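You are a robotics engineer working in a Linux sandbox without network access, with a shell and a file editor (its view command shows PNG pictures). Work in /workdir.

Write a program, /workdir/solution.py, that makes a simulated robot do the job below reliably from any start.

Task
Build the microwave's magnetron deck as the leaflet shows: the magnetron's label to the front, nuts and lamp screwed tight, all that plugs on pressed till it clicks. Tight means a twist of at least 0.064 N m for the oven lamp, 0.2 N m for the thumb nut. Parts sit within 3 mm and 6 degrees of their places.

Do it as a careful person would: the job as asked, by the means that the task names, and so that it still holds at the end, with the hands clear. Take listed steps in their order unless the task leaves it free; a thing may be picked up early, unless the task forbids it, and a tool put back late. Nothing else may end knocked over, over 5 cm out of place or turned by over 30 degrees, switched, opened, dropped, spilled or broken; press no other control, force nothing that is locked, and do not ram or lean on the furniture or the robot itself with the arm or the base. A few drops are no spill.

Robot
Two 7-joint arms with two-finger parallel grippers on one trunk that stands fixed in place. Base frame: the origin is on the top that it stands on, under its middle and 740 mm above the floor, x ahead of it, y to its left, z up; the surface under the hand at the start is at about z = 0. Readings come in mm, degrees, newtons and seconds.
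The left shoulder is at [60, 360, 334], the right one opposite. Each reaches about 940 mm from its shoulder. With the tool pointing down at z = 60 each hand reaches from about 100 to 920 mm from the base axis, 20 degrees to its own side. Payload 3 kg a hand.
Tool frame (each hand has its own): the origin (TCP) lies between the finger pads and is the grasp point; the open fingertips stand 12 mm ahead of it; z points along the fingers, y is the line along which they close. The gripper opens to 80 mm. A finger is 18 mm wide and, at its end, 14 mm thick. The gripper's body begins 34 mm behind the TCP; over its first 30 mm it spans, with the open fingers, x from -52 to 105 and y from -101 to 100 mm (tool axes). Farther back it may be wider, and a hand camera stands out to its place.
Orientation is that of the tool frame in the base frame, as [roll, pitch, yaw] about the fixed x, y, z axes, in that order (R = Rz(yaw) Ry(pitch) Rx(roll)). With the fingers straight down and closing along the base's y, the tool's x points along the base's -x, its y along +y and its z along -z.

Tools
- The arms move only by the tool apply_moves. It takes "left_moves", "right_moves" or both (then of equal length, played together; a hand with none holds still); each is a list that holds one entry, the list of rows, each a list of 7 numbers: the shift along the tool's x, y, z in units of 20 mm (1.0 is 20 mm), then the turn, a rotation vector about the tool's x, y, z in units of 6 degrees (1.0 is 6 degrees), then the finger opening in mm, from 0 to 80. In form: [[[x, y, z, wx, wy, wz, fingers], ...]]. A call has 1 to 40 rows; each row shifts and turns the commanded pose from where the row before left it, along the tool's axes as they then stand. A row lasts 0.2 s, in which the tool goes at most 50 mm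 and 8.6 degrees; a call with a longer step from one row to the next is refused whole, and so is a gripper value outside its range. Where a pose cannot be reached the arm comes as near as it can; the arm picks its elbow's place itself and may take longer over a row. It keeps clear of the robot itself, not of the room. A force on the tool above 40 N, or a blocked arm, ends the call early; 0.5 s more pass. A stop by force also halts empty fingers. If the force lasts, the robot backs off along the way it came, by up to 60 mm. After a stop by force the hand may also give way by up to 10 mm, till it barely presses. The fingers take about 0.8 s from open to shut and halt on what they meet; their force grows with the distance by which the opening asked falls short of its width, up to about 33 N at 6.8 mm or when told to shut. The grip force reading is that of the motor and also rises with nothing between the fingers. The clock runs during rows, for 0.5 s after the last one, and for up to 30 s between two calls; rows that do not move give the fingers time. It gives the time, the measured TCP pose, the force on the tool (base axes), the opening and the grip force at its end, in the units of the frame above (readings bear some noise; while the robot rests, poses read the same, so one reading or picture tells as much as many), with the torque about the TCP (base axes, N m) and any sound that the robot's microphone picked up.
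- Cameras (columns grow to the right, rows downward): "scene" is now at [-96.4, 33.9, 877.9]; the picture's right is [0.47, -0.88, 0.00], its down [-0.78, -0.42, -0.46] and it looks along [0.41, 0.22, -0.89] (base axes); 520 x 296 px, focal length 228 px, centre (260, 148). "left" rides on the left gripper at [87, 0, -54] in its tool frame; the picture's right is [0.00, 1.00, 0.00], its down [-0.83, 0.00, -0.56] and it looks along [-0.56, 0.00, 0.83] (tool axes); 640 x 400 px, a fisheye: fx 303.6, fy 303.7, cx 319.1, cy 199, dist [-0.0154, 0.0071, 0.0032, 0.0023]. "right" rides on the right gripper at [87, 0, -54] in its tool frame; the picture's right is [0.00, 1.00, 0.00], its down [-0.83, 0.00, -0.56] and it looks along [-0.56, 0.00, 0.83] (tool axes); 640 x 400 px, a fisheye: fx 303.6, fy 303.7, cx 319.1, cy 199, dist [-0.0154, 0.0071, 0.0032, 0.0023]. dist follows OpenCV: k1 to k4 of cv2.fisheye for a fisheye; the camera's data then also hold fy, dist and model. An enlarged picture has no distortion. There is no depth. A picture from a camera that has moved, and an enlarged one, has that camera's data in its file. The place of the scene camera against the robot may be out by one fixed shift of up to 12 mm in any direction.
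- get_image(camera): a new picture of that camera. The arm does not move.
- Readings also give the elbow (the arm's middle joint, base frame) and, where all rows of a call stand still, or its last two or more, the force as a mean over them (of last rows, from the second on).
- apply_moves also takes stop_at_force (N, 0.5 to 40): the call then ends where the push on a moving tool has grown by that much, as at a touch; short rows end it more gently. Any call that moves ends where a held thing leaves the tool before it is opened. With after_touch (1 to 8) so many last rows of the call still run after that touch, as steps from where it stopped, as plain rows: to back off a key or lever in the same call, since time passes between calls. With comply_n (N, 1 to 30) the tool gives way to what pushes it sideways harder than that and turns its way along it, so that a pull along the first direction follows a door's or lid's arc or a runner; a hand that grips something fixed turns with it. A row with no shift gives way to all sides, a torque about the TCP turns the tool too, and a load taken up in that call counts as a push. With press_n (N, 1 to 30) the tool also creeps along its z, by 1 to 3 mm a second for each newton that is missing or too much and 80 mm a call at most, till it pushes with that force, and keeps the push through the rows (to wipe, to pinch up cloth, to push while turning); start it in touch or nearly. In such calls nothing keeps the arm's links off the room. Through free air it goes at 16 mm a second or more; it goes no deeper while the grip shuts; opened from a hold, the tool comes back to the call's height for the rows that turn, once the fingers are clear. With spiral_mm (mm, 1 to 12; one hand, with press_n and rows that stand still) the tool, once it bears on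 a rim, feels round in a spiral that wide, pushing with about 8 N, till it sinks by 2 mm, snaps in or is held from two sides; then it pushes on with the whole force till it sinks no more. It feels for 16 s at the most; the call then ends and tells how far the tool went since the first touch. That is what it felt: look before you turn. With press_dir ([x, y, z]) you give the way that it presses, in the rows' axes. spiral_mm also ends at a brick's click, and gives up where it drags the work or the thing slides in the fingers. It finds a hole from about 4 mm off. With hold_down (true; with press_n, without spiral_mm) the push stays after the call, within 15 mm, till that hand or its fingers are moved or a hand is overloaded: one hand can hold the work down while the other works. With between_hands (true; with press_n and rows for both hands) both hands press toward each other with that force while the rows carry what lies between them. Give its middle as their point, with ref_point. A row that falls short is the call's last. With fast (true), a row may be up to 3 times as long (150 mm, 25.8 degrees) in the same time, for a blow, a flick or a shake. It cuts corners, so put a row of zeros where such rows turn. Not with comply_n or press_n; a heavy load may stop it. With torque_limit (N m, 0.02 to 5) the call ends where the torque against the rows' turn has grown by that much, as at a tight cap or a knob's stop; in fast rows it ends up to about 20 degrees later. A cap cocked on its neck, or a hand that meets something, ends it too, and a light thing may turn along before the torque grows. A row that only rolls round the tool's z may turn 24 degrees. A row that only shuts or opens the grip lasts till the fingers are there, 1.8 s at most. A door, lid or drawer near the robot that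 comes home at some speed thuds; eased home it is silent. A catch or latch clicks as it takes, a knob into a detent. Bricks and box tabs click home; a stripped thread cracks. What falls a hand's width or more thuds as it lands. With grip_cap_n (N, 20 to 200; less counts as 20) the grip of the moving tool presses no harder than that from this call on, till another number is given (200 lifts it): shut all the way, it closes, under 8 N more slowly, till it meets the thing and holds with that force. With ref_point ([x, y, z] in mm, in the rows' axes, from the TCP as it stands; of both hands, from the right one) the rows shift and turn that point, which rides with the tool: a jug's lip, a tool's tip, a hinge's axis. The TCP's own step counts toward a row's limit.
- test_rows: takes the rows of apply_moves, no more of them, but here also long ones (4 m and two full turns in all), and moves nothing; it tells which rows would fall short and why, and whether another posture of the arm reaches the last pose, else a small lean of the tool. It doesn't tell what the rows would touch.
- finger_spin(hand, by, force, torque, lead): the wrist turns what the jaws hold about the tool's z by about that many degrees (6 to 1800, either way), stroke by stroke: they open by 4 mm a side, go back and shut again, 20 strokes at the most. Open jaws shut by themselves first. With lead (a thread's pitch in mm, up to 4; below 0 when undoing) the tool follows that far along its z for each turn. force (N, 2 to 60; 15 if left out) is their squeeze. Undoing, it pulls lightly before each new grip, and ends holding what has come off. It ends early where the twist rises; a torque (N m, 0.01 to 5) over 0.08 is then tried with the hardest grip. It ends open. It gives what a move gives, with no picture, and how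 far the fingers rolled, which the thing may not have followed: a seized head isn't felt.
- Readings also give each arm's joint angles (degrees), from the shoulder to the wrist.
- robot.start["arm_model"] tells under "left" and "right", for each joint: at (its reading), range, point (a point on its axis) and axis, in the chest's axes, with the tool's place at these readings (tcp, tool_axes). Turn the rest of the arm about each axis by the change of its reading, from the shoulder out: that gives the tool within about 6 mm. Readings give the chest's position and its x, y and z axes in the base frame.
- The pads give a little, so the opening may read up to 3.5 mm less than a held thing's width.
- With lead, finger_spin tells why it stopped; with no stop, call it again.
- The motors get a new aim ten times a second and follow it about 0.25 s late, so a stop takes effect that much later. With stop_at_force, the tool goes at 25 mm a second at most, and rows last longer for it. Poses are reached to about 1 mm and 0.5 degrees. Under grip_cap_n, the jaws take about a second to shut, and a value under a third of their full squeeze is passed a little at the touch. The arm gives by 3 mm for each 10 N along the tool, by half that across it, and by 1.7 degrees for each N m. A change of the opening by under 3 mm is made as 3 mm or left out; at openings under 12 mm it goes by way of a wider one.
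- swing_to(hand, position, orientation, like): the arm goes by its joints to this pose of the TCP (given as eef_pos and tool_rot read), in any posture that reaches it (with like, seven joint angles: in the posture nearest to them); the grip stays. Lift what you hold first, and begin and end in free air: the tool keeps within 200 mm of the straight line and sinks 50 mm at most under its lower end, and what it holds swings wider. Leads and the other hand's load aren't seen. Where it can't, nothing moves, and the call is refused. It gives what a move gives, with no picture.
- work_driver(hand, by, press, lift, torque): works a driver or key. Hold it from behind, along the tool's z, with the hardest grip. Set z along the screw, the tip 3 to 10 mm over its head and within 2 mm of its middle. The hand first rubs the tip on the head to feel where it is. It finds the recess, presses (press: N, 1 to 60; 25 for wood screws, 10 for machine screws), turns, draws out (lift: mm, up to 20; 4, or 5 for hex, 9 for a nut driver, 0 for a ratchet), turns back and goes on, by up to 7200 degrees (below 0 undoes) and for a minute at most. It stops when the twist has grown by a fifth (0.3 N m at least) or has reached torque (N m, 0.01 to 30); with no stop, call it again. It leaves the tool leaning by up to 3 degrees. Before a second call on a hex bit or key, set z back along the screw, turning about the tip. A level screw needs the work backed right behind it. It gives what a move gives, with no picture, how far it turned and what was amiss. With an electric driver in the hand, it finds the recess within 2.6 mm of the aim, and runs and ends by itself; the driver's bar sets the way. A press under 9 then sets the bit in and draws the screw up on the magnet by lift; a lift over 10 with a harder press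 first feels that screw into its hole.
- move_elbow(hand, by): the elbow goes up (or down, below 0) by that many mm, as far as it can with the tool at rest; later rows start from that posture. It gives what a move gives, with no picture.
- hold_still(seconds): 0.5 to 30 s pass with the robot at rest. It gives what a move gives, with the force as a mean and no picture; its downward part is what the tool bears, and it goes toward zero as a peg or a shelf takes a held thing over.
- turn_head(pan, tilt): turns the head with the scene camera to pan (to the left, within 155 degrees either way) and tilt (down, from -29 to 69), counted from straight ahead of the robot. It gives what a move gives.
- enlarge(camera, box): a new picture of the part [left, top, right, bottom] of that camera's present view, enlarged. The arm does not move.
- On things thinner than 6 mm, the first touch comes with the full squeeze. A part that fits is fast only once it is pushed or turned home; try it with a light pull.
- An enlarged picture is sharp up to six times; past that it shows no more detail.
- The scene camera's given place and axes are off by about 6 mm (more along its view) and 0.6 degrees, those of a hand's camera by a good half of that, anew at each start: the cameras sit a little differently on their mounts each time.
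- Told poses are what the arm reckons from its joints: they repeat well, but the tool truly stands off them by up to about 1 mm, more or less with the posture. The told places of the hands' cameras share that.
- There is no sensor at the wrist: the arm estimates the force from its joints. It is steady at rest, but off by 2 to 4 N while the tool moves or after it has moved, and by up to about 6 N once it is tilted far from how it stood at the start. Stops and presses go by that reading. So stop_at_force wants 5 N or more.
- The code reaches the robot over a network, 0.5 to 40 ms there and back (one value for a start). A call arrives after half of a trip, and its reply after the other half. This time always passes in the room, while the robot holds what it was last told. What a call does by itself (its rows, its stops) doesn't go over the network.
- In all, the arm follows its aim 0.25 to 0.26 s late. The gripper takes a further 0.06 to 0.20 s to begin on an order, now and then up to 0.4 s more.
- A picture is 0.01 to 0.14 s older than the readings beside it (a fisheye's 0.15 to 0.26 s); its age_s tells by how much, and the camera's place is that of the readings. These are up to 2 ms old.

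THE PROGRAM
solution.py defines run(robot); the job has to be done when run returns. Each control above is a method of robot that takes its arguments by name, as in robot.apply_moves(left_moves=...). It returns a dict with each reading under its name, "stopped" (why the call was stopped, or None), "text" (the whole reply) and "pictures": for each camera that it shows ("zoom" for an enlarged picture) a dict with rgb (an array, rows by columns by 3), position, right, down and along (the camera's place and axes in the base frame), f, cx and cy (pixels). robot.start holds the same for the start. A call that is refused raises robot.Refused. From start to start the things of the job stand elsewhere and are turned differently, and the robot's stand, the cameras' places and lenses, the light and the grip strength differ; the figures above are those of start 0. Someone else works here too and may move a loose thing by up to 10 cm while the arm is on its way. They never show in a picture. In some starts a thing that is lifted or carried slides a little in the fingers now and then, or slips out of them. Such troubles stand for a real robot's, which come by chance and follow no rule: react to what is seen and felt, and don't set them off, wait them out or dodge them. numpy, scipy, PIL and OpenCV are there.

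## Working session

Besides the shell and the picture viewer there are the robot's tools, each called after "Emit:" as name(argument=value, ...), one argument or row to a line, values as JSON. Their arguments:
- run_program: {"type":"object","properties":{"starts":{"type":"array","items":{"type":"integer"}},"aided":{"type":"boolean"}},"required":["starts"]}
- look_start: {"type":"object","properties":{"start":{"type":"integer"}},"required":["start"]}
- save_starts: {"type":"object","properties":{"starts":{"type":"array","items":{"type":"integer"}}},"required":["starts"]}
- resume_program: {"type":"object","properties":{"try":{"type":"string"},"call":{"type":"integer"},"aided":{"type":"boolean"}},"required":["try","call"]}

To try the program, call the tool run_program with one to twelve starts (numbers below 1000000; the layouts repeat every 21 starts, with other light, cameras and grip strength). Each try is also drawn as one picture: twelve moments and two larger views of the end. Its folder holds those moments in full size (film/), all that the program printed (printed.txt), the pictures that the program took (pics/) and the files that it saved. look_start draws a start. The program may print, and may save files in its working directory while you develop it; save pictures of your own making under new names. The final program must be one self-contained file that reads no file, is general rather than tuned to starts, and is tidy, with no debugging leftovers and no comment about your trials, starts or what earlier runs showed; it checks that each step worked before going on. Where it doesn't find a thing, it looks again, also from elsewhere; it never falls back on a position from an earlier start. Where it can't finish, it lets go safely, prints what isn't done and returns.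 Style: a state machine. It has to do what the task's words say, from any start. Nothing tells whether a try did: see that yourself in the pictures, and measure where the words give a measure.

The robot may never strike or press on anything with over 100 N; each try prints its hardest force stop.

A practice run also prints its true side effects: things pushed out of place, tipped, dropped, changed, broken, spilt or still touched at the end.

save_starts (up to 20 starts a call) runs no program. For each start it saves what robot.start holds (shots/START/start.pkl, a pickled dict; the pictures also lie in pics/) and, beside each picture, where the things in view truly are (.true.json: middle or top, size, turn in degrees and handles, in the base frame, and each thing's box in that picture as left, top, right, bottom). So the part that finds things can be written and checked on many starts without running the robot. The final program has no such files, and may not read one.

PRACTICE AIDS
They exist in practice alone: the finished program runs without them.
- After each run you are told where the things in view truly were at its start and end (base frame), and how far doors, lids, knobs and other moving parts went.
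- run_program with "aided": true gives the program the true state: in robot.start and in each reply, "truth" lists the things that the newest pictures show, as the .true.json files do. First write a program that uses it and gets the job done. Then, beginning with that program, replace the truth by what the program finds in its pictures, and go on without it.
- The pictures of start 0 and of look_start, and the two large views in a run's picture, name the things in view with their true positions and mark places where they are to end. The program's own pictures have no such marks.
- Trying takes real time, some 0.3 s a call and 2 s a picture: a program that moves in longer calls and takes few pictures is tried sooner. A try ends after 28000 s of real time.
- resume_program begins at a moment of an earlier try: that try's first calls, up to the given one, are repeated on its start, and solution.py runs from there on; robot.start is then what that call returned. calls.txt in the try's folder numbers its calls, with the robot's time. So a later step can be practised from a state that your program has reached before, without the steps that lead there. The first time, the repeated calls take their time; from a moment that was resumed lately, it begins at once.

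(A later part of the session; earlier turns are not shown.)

```bash
cd /workdir/dev/src; cat d_arm.py e_body.py
```

```text
# ---------------------------------------------------------------------------
# The arms: kinematics and bulk
# ---------------------------------------------------------------------------

UPPER_ARM, ELBOW, FOREARM, WRIST, REACH = 316.0, 82.5, 384.0, 88.0, 207.0
LINKS = ((0, 0, 0), (0, -90, 0), (0, 90, UPPER_ARM), (ELBOW, 90, 0), (-ELBOW, -90, FOREARM), (0, 90, 0),
         (WRIST, 90, REACH))
JOINT_ZEROS = np.array([0, 0, 0, 0, 0, 180.0, 0])
JOINT_SENSES = {'left': np.array([-1, 1, -1, -1, -1, -1, -1]), 'right': np.array([1, 1, 1, -1, 1, -1, 1])}
SHOULDER = np.array([60.0, 360.0, 334.0])
FOOT_ZONE = (100, 143)  # Radius and height of the space round each arm's foot that the robot keeps its hands out of.
HALF_TURN = np.diag([-1.0, -1.0, 1.0])
TWISTS = {degrees: turn(X, degrees)[:3, :3] for degrees in (-90, 0, 90)}

# Balls that cover the arm: link (-1 is the foot, 6 the tool), middle in that link's frame, radius.
ARM_BALLS = np.array([
    (-1, -85, 0, -290, 80), (-1, -5, 45, -310, 62), (-1, -5, -45, -310, 62), (-1, 0, 0, -250, 74),
    (0, 0, 0, -170, 64), (0, 0, -35, -85, 66), (0, 0, -65, 0, 68), (1, 0, 0, 0, 62), (1, 0, 0, 65, 68),
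    (1, 0, -80, 45, 76), (2, 0, 0, -165, 68), (2, 0, 0, -95, 62), (2, 45, 35, -40, 62),
    (3, 0, 0, -52, 64), (3, 0, 0, 52, 64), (3, -50, 45, 30, 62), (4, 0, 0, -275, 62), (4, 0, 15, -215, 60),
    (4, 0, 62, -160, 42), (4, 0, 85, -110, 38), (4, 0, 88, -55, 44), (4, 0, 72, 0, 58),
    (5, 0, 0, -5, 54), (5, 88, 28, 0, 56), (5, 88, -25, 0, 54), (6, 0, 0, -130, 49), (6, 0, 70, -122, 30),
    (6, 0, -70, -122, 30), (6, 93, 0, -64, 24), (6, 52, 0, -86, 20), (6, -38, 0, -60, 28),
    *[(6, 0, y, z, 32) for y in (-80, -40, 0, 40, 80) for z in (-55, -86)],
    *[(6, 0, y, -8, 23) for y in (-48, -24, 0, 24, 48)]], float)
FOOT, TRUNK, FOREARM_BALLS, OUTER_ARM, HAND_BALLS = slice(0, 5), slice(0, 13), slice(16, 20), slice(19, 46), slice(28, None)


def about_z(radians):
    cosine, sine = np.cos(radians), np.sin(radians)
    axes = np.zeros(np.shape(radians) + (3, 3))
    axes[..., 0, 0], axes[..., 0, 1], axes[..., 1, 0], axes[..., 1, 1], axes[..., 2, 2] = cosine, -sine, sine, cosine, 1
    return axes


class Arm:
    """Joint angles are in degrees, as the robot reads them.

    `shunned` holds postures that did not work out; `leeway` is how much nearer to the robot itself the arm may be planned.
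    """

    def __init__(self, side, limits):
        self.shoulder = SHOULDER * [1, 1 if side == 'left' else -1, 1]
        self.senses = JOINT_SENSES[side]
        self.low, self.high = np.array(limits, float).T
        self.shunned, self.leeway = [], 0.0

    def links(self, joints):
        """Origins and axes of the foot and the seven links; the last is the tool."""
        joints = np.radians(np.asarray(joints, float) * self.senses + JOINT_ZEROS)
        origins = [np.broadcast_to(self.shoulder, joints.shape[:-1] + (3,))]
        axes = [np.broadcast_to(np.eye(3), joints.shape[:-1] + (3, 3))]
        for index, (sideways, degrees, along) in enumerate(LINKS):
            turned = axes[-1] @ TWISTS[degrees] @ about_z(joints[..., index])
            origins.append(origins[-1] + axes[-1][..., 0] * sideways + turned[..., 2] * along)
            axes.append(turned)
        axes[-1] = axes[-1] @ HALF_TURN
        return np.stack(origins, -2), np.stack(axes, -3)

    def tool(self, joints):
        origins, axes = self.links(joints)
        return frame(origins[-1], axes[-1])

    def balls(self, joints, table=ARM_BALLS):
        """Middles and radii of the balls that cover the arm."""
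        origins, axes = self.links(joints)
        link = table[:, 0].astype(int) + 1
        centres = origins[..., link, :] + (axes[..., link, :, :] @ table[:, 1:4, None])[..., 0]
        return np.concatenate([centres, np.broadcast_to(table[:, 4:], centres.shape[:-1] + (1,))], -1)

    def postures(self, pose, step=3.0):
        """The joint angles that reach the pose, for the last joint in steps over its range."""
        last = np.radians(np.arange(self.low[6], self.high[6], step) * self.senses[6])
        sixth_axes = pose[:3, :3] @ HALF_TURN @ about_z(-last) @ TWISTS[-90]
        wrist = pose[:3, 3] - self.shoulder - REACH * pose[:3, 2] - WRIST * sixth_axes[..., 0]
        upper, lower = np.hypot(UPPER_ARM, ELBOW), np.hypot(FOREARM, ELBOW)
        found = []
        with np.errstate(invalid='ignore'):
            fourth = (np.arccos((upper ** 2 + lower ** 2 - (wrist ** 2).sum(-1)) / (2 * upper * lower))
                      + np.arctan2(UPPER_ARM, ELBOW) + np.arctan2(FOREARM, ELBOW) - 2 * np.pi)
            across = ELBOW - ELBOW * np.cos(fourth) - UPPER_ARM * np.sin(fourth)
            along = ELBOW * np.sin(fourth) - UPPER_ARM * np.cos(fourth) - FOREARM
            back = -np.einsum('nji,nj->ni', sixth_axes, wrist)
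            lean = np.arcsin(back[:, 2] / across)
            for fifth in (lean, np.pi - lean):
                sixth = np.arctan2(along, across * np.cos(fifth)) - np.arctan2(back[:, 1], back[:, 0])
                outer = TWISTS[90] @ about_z(fourth) @ TWISTS[-90] @ about_z(fifth) @ TWISTS[90] @ about_z(sixth)
                inner = sixth_axes @ outer.swapaxes(1, 2)
                for sign in BOTH:
                    found.append(np.column_stack([np.arctan2(sign * inner[:, 1, 2], sign * inner[:, 0, 2]),
                                                  sign * np.arccos(np.clip(inner[:, 2, 2], -1, 1)),
                                                  np.arctan2(sign * inner[:, 2, 1], -sign * inner[:, 2, 0]),
                                                  fourth, fifth, sixth, last]))
            middle = (self.low + self.high) / 2
            joints = ((np.degrees(np.vstack(found)) - JOINT_ZEROS) * self.senses - middle + 180) % 360 - 180 + middle
            return joints[self.margin(joints) > 3]

    def margin(self, joints):
        return np.minimum(joints - self.low, self.high - joints).min(-1)

    def strain(self, joints):
        """How awkward a posture is: near a joint's end, stretched out, wrung, or like one that was not reached."""
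        room = np.minimum(joints - self.low, self.high - joints)
        return (4 * np.exp(-room / 7).sum(-1) + 4 * np.exp((28 - joints[..., 3]) / 10)
                + ((joints[..., [0, 2, 4]] / [110, 130, 90]) ** 2).sum(-1)
                + sum(6 * np.exp(-((joints - posture) ** 2).sum(-1) / 40 ** 2) for posture in self.shunned))

    def nearest(self, pose, joints):
        """The posture for this pose that follows on from `joints`, or None."""
        found = self.postures(pose, 1.5)
        if not len(found):
            return None
        return found[np.argmin(((found - joints) ** 2).sum(1) + 30 * self.strain(found))]


CAMERA = frame((87, 0, -54), np.column_stack([Y, np.cross(unit((-0.5612, 0, 0.8277)), Y), unit((-0.5612, 0, 0.8277))]))
TIP = 12.25


@cache
def gripper_parts(opening):
    """The fingers, the body and the camera: each as its pose in the tool's frame and its boxes' low and high corners."""
    fingers = []
    for half, inner, outer, back, front in ((7.2, 0, 14.4, 0, TIP), (9, 0, 14.4, -5.5, 10.5), (9.3, 8.4, 19, -11, -5.5),
                                            (10, 11, 22.6, -17, -11), (10.5, 12.5, 26, -34, -17)):
        fingers += [((-half, opening / 2 + inner, back), (half, opening / 2 + outer, front)),
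                    ((-half, -opening / 2 - outer, back), (half, -opening / 2 - inner, front))]
    body = [((-20.5, -102, -150), (20.5, 102, -34)), ((-53, -17, -80), (-20, 17, -42)), ((20, -7, -104), (82, 7, -66)),
            ((-45, -32, -160), (45, 32, -106))]
    camera = [((-13.3, -13.3, -24.7), (13.3, 13.3, 1.9))]
    return [(pose, np.array(boxes, float)) for pose, boxes in ((np.eye(4), fingers), (np.eye(4), body), (CAMERA, camera))]


@cache
def gripper_corners(opening):
    ends = list(itertools.product((False, True), repeat=3))
    return [move(pose, np.where(ends, boxes[:, :1], boxes[:, 1:]).reshape(-1, 3)) for pose, boxes in gripper_parts(opening)]


@cache
def fingers_at(opening):
    solids = []
    outline = [(x * side, z) for side in BOTH for x, z in ((8.8, -5.5), (8.8, 9.3), (6.3, 11.8))]
    for side in BOTH:
        for colour, inner, outer in (('black', 0, 9.5), ('metal', 9.5, 14.35)):
            solids.append(Solid([(x, side * (opening / 2 + y), z) for x, z in outline for y in (inner, outer)], colour))
        sections = ((8.8, 8.4, 16, -5.5), (10.5, 18.5, 26, -23), (10.5, 12.5, 26, -34))
        solids.append(Solid([(x * k, side * (opening / 2 + y), z) for x, *ys, z in sections for y in ys for k in BOTH],
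                            weight=0))
    return Kind('fingers', Shape(solids + [box(40, 202, (-105, -34), weight=0)], 0.7))


# ---------------------------------------------------------------------------
# What stands in the way
# ---------------------------------------------------------------------------

def box_distance(offsets):
    """Signed distance from a box, given how far a point lies outside its sides along each axis."""
    outside = np.maximum(offsets, 0)
    return np.sqrt(np.einsum('...k,...k', outside, outside)) + np.minimum(offsets.max(-1), 0)


class Room:
    """The things as rough boxes, and the other arm, against which a whole arm with its load is checked."""

    def __init__(self, things, arm, other, load=None):
        self.arm, self.other = arm, other
        self.table = ARM_BALLS if load is None else np.vstack([ARM_BALLS, [(6, *point, 6) for point in load]])
        self.radii = self.table[:, 4]
        blocks = [(thing.pose @ pose, half) for thing in things for pose, half in thing.kind.shape.blocks]
        self.axes = np.hstack([pose[:3, :3] for pose, _ in blocks]).astype(np.float32)
        self.centres = np.concatenate([pose[:3, 3] @ pose[:3, :3] for pose, _ in blocks]).astype(np.float32)
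        self.halves = np.concatenate([half for _, half in blocks]).astype(np.float32)

    def clearance(self, joints, with_hand=True):
        """The least room around the arm, for each posture. Without the hand, things count only against the links."""
        centres = self.arm.balls(np.atleast_2d(joints), self.table)[..., :3]

        def between(part, others, radii):
            own = centres[:, part]
            squares = (own ** 2).sum(-1)[..., None] + (others ** 2).sum(-1)[..., None, :] - 2 * own @ others.swapaxes(-1, -2)
            return (np.sqrt(np.maximum(squares, 0)) - self.radii[part, None] - radii).min((1, 2))

        moving = slice(TRUNK.stop - 3, None if with_hand else HAND_BALLS.start - 3)
        outer = slice(OUTER_ARM.start, None) if with_hand else OUTER_ARM
        offsets = np.abs(centres[:, moving].astype(np.float32) @ self.axes - self.centres) - self.halves
        things = box_distance(offsets.reshape(*offsets.shape[:2], -1, 3)).min(-1)
        x, y, z = np.moveaxis(centres[:, OUTER_ARM], -1, 0)
        feet = box_distance(np.stack([np.hypot(x - SHOULDER[0], np.abs(y) - SHOULDER[1]), z], -1) - FOOT_ZONE)
        return np.min([(np.minimum(things, centres[:, moving, 2]) - self.radii[moving]).min(1),
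                       (feet - self.radii[OUTER_ARM]).min(1) + self.arm.leeway,
                       between(slice(FOOT.stop, None), self.other[:, :3], self.other[:, 3]) - 10,
                       between(outer, centres[:, TRUNK], self.radii[TRUNK]) + 10 + self.arm.leeway,
                       between(HAND_BALLS, centres[:, FOREARM_BALLS], self.radii[FOREARM_BALLS]) + 20], axis=0)

    def passes(self, start, end, margin):
        """Whether the straight way between two postures keeps the margin, or what its ends have of it."""
        count = 3 + int((np.abs(end - start) @ [8, 8, 6, 6, 3, 3, 1.5]) / 25)
        room = self.clearance(np.linspace(start, end, count))
        steps = np.arange(count)
        return bool((room >= np.minimum(margin, np.minimum(room[0] + 2 * steps, room[-1] + 2 * steps[::-1])) - 1).all())

    def exits(self, joints, margin, random):
        """Postures near this one with more room: with the tool raised, and at random."""
        raised = [joints]
        for _ in range(4):
            posture = self.arm.nearest(shift(z=55) @ self.arm.tool(raised[-1]), raised[-1])
            raised += [] if posture is None else [posture]
        near = np.vstack([raised, joints + random.normal(0, 1, (120, 7)) * random.uniform(3, 25, (120, 1))])
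        room = self.clearance(near)
        return near[(room > min(room[0] + 8, margin + 5)) & (self.arm.margin(near) > 3)][:18]

    def route(self, start, end, margin, random):
        """Postures by way of which the arm gets from start to end, or None."""
        if self.passes(start, end, margin):
            return [end]
        raised = np.array([0, -25, 0, 130, 0, 75, 0])
        for spread, kept in ((20, margin), (45, margin), (45, margin * 0.7), (70, margin * 0.4)):
            stops = start + (end - start) * random.uniform(-0.1, 1.1, (400, 1))
            stops += (raised - stops) * [0, 1, 1, 1, 1, 1, 0] * random.uniform(0, spread / 60, (400, 1))
            stops += random.normal(0, spread, (400, 7)) * random.uniform(0.1, 0.8, (400, 1))
            stops = stops[self.arm.margin(stops) > 6]
            stops = np.vstack([start, end, *self.exits(start, kept, random), *self.exits(end, kept, random),
                               stops[self.clearance(stops) > kept + 5][:110]])
            lengths = np.linalg.norm((stops[:, None] - stops) * [1.5, 1.5, 1.2, 1.2, 0.8, 0.8, 0.4], axis=2) + 15
            lengths[0, 1] = lengths[1, 0] = np.inf
            proven = set()
            for _ in range(400):
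                before = dijkstra(lengths, indices=1, return_predecessors=True)[1]
                if before[0] < 0:
                    break
                way = [0]
                while way[-1] != 1:
                    way.append(before[way[-1]])
                for a, b in itertools.pairwise(way):
                    if (a, b) not in proven and not self.passes(stops[a], stops[b], kept):
                        lengths[a, b] = lengths[b, a] = np.inf
                        break
                    proven.add((a, b))
                else:
                    return list(stops[way[1:]])
        return None


class Spot:
    """The things around one place in their true shapes, against which the gripper is checked."""

    def __init__(self, things, centre):
        points, planes = [np.zeros((1, 3))], [np.array([[0, 0, 1.0, 0]])]
        for thing in things:
            shape, local = thing.kind.shape, move(inv(thing.pose), centre)
            near = [s for s in shape.solids if s.distance(local) < 230]
            planes += [solid.planes @ inv(thing.pose) for solid in near]
            if near:
                points.append(move(thing.pose, shape.wires[np.linalg.norm(shape.wires - local, axis=1) < 230]))
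        self.points = np.vstack(points).astype(np.float32)
        self.planes = np.vstack(planes).astype(np.float32)
        self.firsts = np.cumsum([0] + [len(p) for p in planes[:-1]])

    def distance(self, points):
        heights = points.astype(np.float32) @ self.planes[:, :3].T + self.planes[:, 3]
        return np.maximum.reduceat(heights, self.firsts, axis=1).min(1)

    def clearance(self, pose, opening, cap=10.0):
        """The room around the fingers, and around the rest of the gripper."""
        room = []
        for (mount, boxes), corners in zip(gripper_parts(opening), gripper_corners(opening)):
            low, high = boxes[:, 0], boxes[:, 1]
            local = move(inv(pose @ mount).astype(np.float32), self.points)
            near = local[((local > low.min(0) - cap) & (local < high.max(0) + cap)).all(1)][:, None]
            room.append(min(self.distance(move(pose, corners)).min(),
                            box_distance(np.maximum(low - near, near - high)).min(initial=cap)))
        return room[0], min(room[1:])


# ---------------------------------------------------------------------------
# Moving and looking
# ---------------------------------------------------------------------------

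DOWN = turn(Y, 180)
WIDE = 80.0
MARGIN = 18.0
BITE = 2.9
PARKED = np.array([0.0, -35, -70, 115, -30, 80, 19])
AIM = CAMERA @ turn(X, 8)


class Setback(Exception):
    """A step did not go as planned."""


class Refusal(Setback):
    """The robot declined a call."""


def cheapest(options, rate, least=0.0):
    """The result with the lowest cost. Options are (first cost, option); `rate` gives (further cost, result) or None."""
    best = None
    for cost, option in sorted(options, key=lambda entry: entry[0]):
        if best and cost + least >= best[0]:
            break
        rated = rate(option)
        if rated and (best is None or cost + rated[0] < best[0]):
            best = (cost + rated[0], rated[1])
    return best


def rows_along(poses, opening, step=30.0, degrees=8.0):
    """Rows that take the tool straight from pose to pose, by at most `step` and `degrees` each."""
    rows = []
    for start, end in itertools.pairwise(poses):
        distance, turned = gap(start, end)
        count = max(1, int(np.ceil(max(distance / step, turned / degrees))))
        for a, b in itertools.pairwise(blend(start, end, k / count) for k in range(count + 1)):
            change = inv(a) @ b
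            rows.append([*(change[:3, 3] / 20).tolist(), *(rotvec(change) / 6).tolist(), float(opening)])
    return rows


def still_rows(count, opening):
    return [[0.0] * 6 + [float(opening)]] * count


class Hand:
    """`load` is the thing it holds, `hold` that thing's pose in the tool's frame, `trail` its way back to free air."""

    def __init__(self, side, start):
        self.side = side
        self.arm = Arm(side, start['arm_model'][side]['range'])
        self.lens = {key: start['pictures'][side][key] for key in ('f', 'cx', 'cy')}
        self.correction = np.eye(4)
        self.mat = None
        self.asked = WIDE
        self.load = self.hold = None
        self.trail = []
        self.read(start)

    def read(self, reply):
        turned = Rotation.from_euler('xyz', reply[self.side + '_tool_rot'], degrees=True)
        self.pose = frame(reply[self.side + '_eef_pos'], turned.as_matrix())
        self.joints = np.array(reply[self.side + '_joint angles'], float)
        self.opening = float(reply[self.side + '_opening'])
        self.force = np.array(reply[self.side + '_force'], float)
        self.torque = np.array(reply[self.side + '_torque'], float)
        if self.load:
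            self.load.pose = self.pose @ self.hold


class Body:
    """The robot, and the things that it knows of."""

    def __init__(self, robot):
        self.robot = robot
        self.hands = [Hand(side, robot.start) for side in ('left', 'right')]
        self.active = self.hands[0]
        self.things = []
        self.clicked = False
        self.random = np.random.default_rng(0)

    def call(self, control, **arguments):
        try:
            reply = getattr(self.robot, control)(**arguments)
        except self.robot.Refused as refusal:
            raise Refusal(f'{control} was refused: {refusal}') from None
        if 'left_eef_pos' in reply:
            for hand in self.hands:
                hand.read(reply)
        self.clicked |= any(sound in str(reply.get('heard')) for sound in ('snap', 'click'))
        for hand in self.hands:
            if hand.load and (hand.opening < 3 or 'left the tool' in str(reply.get('stopped'))):
                self.let_fall(hand)
                raise Setback('the part slipped out of the fingers')
        return reply

    def let_fall(self, hand):
        """Puts the hand's load where it comes to rest if it falls straight down."""
        thing, hand.load = hand.load, None
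        below = Spot([other for other in self.things if other is not thing], thing.middle * [1, 1, 0] + 60 * Z)
        points = move(thing.pose, thing.kind.shape.outline)
        fall = next(drop for drop in itertools.count(0, 2) if below.distance(points - Z * (drop + 2)).min() < -1)
        thing.pose = shift(z=-fall) @ thing.pose

    def known(self, kind):
        return [thing for thing in self.things if thing.kind is kind]

    def on_table(self, points, border=0.0):
        """Which points lie over the table. The leaflet stands in its middle, at the back."""
        x, y, _ = np.moveaxis(move(inv(self.known(LEAFLET)[0].pose), points), -1, 0)
        return (np.abs(x) < 750 - border) & (y < np.where(np.abs(x) < 210, 10, 205) - border / 2) & (points[..., 0] > border - 110)

    def other(self, hand):
        return self.hands[hand is self.hands[0]]

    def room(self, hand, load=None, hold=None):
        """What the hand has to keep clear of once the other is parked."""
        if load is None:
            load, hold = hand.load, hand.hold
        other = self.other(hand)
        return Room([thing for thing in self.things if thing is not load], hand.arm, other.arm.balls(PARKED),
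                    None if load is None else move(hold, load.kind.shape.outline))

    def travel(self, hand, goal):
        """Parks the other arm, and takes this one through free air to the posture."""
        other = self.other(hand)
        for each in self.hands:
            self.back_out(each)
        if np.abs(other.joints - PARKED).max() > 10:
            room = self.room(other)
            room.other = hand.arm.balls(hand.joints)
            self.swing(other, PARKED, room)
        self.active = hand
        self.swing(hand, goal, self.room(hand))

    def swing(self, hand, goal, room):
        """Where the robot declines a swing close to itself, the tool is led along the same way."""
        way = room.route(hand.joints, goal, MARGIN, self.random)
        if way is None:
            hand.arm.shunned.append(goal)
            raise Setback('there is no free way for the arm')
        for start, end in zip([hand.joints, *way], way):
            count = int(np.ceil((np.abs(end - start) / [50, 50, 50, 50, 70, 70, 130]).max()))
            for joints in np.linspace(start, end, count + 1)[1:]:
                pose = hand.arm.tool(joints)
                turned = Rotation.from_matrix(pose[:3, :3]).as_euler('xyz', degrees=True)
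                try:
                    reply = self.call('swing_to', hand=hand.side, position=pose[:3, 3].tolist(),
                                      orientation=turned.tolist(), like=joints.tolist())
                except Refusal:
                    reply = self.glide(hand, *map(hand.arm.tool, np.linspace(hand.joints, joints, 9)[1:]), step=20)
                if reply['stopped'] or gap(hand.pose, pose)[0] > 12:
                    hand.arm.shunned.append(goal)
                    raise Setback(f'the arm did not get there: {reply["stopped"]}')

    def play(self, hand, rows, **options):
        for first in range(0, len(rows), 40):
            reply = self.call('apply_moves', **{hand.side + '_moves': [rows[first:first + 40]]}, **options)
            if reply['stopped']:
                break
        return reply

    def glide(self, hand, *poses, step=30.0, degrees=7.0, **options):
        return self.play(hand, rows_along([hand.pose, *poses], hand.asked, step, degrees), **options)

    def ensure_reach(self, hand, *poses):
        """Asks the robot whether the tool can go straight from pose to pose."""
        rows = rows_along([hand.pose, *poses], hand.asked, 40, 20)[:40]
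        text = self.call('test_rows', **{hand.side + '_moves': [rows]})['text']
        if 'fall short' in text:
            hand.arm.shunned.append(hand.joints)
            raise Setback(text)

    def feel(self, hand, *poses):
        """Glides slowly in among the things, through what should be free air, and notes the way back."""
        self.ensure_reach(hand, *poses)
        for pose in poses:
            hand.trail.append(hand.pose)
            self.glide(hand, pose, step=5, degrees=2, stop_at_force=10)
            if gap(hand.pose, pose)[0] > 3:
                hand.arm.shunned.append(hand.joints)
                raise Setback('the hand met something')

    def back_out(self, hand):
        """Goes back to free air by the way the hand came."""
        trail, hand.trail = hand.trail[::-1], []
        if trail and self.glide(hand, *trail, step=10, degrees=4)['stopped']:
            hand.trail = [trail[-1], frame(trail[-1][:3, 3] * Z - hand.pose[:3, 3] * Z) @ hand.pose]
            raise Setback('the hand was stopped on its way out')

    def open_to(self, hand, opening, **options):
        hand.asked = opening
        self.play(hand, still_rows(2, opening), **options)

    def press(self, hand, force, rows, **options):
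        """Pushes straight down."""
        self.play(hand, still_rows(rows, hand.asked), press_n=force, press_dir=(-hand.pose[2, :3]).tolist(), **options)

    def roll(self, hand, tool, reach, laps):
        """Spins what stands between the barely open fingers clockwise: each pad in turn wipes along it."""
        side = unit(tool[:3, 1] * [1, 1, 0])
        lap = [frame(np.cross(side, Z) * reach * a + side * BITE * b) @ tool for a, b in ((-1, -1), (1, -1), (1, 1), (-1, 1))]
        if self.glide(hand, *lap * laps, tool, step=6.5)['stopped']:
            raise Setback('the hand met something as it rolled the part')

    def twist(self, hand, arc, squeeze, **options):
        """Grips, turns along the arc and lets go. Returns whether the torque ended the stroke."""
        opening = hand.asked
        self.play(hand, rows_along([hand.pose, arc[0]], opening) + still_rows(2, 0), grip_cap_n=squeeze)
        stopped = self.play(hand, rows_along(arc, 0), **options)['stopped']
        self.open_to(hand, opening)
        if stopped and 'torque' not in stopped:
            raise Setback('the hand met something as it turned')
        return bool(stopped)

    def picture(self, hand, points, border=0.15, slop=0.6):
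        """An enlarged picture of the points by the hand's camera."""
        self.call('hold_still', seconds=0.5)
        local = move(inv(hand.pose @ CAMERA @ hand.correction), points)
        off_axis = np.arctan2(np.linalg.norm(local[:, :2], axis=1), local[:, 2])[:, None]
        pixels = unit(local[:, :2]) * off_axis * hand.lens['f'] + [hand.lens['cx'], hand.lens['cy']]
        low, high = np.clip([pixels.min(0), pixels.max(0)], 0, [640, 400])
        half = int(np.clip((high - low).max() * (0.5 + border), 55, 165))
        column, row = np.clip((low + high) / 2, half, [640 - half, 400 - half]).astype(int).tolist()
        reply = self.call('enlarge', camera=hand.side, box=[column - half, row - half, column + half, row + half])
        view = View(reply['pictures']['zoom'], hand)
        view.slop = slop
        view.cover = [Thing(fingers_at(round(hand.opening, 1)), hand.pose)]
        if hand.load:
            view.cover.append(Thing(hand.load.kind, hand.load.pose))
        other = self.other(hand)
        view.balls = np.vstack([hand.arm.balls(hand.joints)[:OUTER_ARM.start], other.arm.balls(other.joints)])
        return view

    def look(self, points, distance, rate_direction, hands=None, border=0.15):
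        """Takes a camera to where it sees the points best, and returns its picture.

        rate_direction gives the cost of looking from a direction (from the points to the eye).
        """
        target = (points.min(0) + points.max(0)) / 2
        sights, rooms = {}, {hand: self.room(hand) for hand in hands or self.hands if not hand.load}
        options = []
        for index, direction in enumerate(DIRECTIONS):
            first = rate_direction(direction)
            for farther, roll in itertools.product((1.0, 1.4), range(0, 360, 30)):
                pose = frame(target + direction * distance * farther) @ align(Z, -direction) @ turn(Z, roll) @ inv(AIM)
                for hand in rooms:
                    outward = unit((pose[:3, 3] - hand.arm.shoulder) * [1, 1, 0])
                    awkward = 2 * (1 + pose[2, 2]) + 0.4 * (1 + pose[:3, 0] @ outward) + 0.8 * (hand is not self.active)
                    options.append((first + awkward + 3 * (farther - 1), (hand, pose, (index, farther))))

        def rate(option):
            hand, pose, key = option
            eye = move(pose, CAMERA[:3, 3])
            if key not in sights:
                sights[key] = in_sight(eye, points, [thing for thing in self.things if thing.kind is not UNKNOWN])
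            postures = hand.arm.postures(pose, 5)
            costs = hand.arm.strain(postures) + np.abs(postures - hand.joints).mean(1) / 50
            for k in np.argsort(costs)[:5:2]:
                spare = rooms[hand].clearance(postures[k])[0] - MARGIN - 12
                if spare > 0:
                    balls = np.vstack([hand.arm.balls(postures[k])[:OUTER_ARM.start], rooms[hand].other])
                    seen = sights[key] & in_sight(eye, points, (), balls)
                    return costs[k] + 10 * (1 - seen.mean()) + 2 * np.exp(-spare / 12), (hand, postures[k])
            return None

        best = cheapest(options, rate, 2.0)
        if best is None:
            raise Setback('no place to look from')
        hand, joints = best[1]
        self.travel(hand, joints)
        if hand.asked != WIDE and not hand.load:
            self.open_to(hand, WIDE)
        return self.picture(hand, points, border)
```

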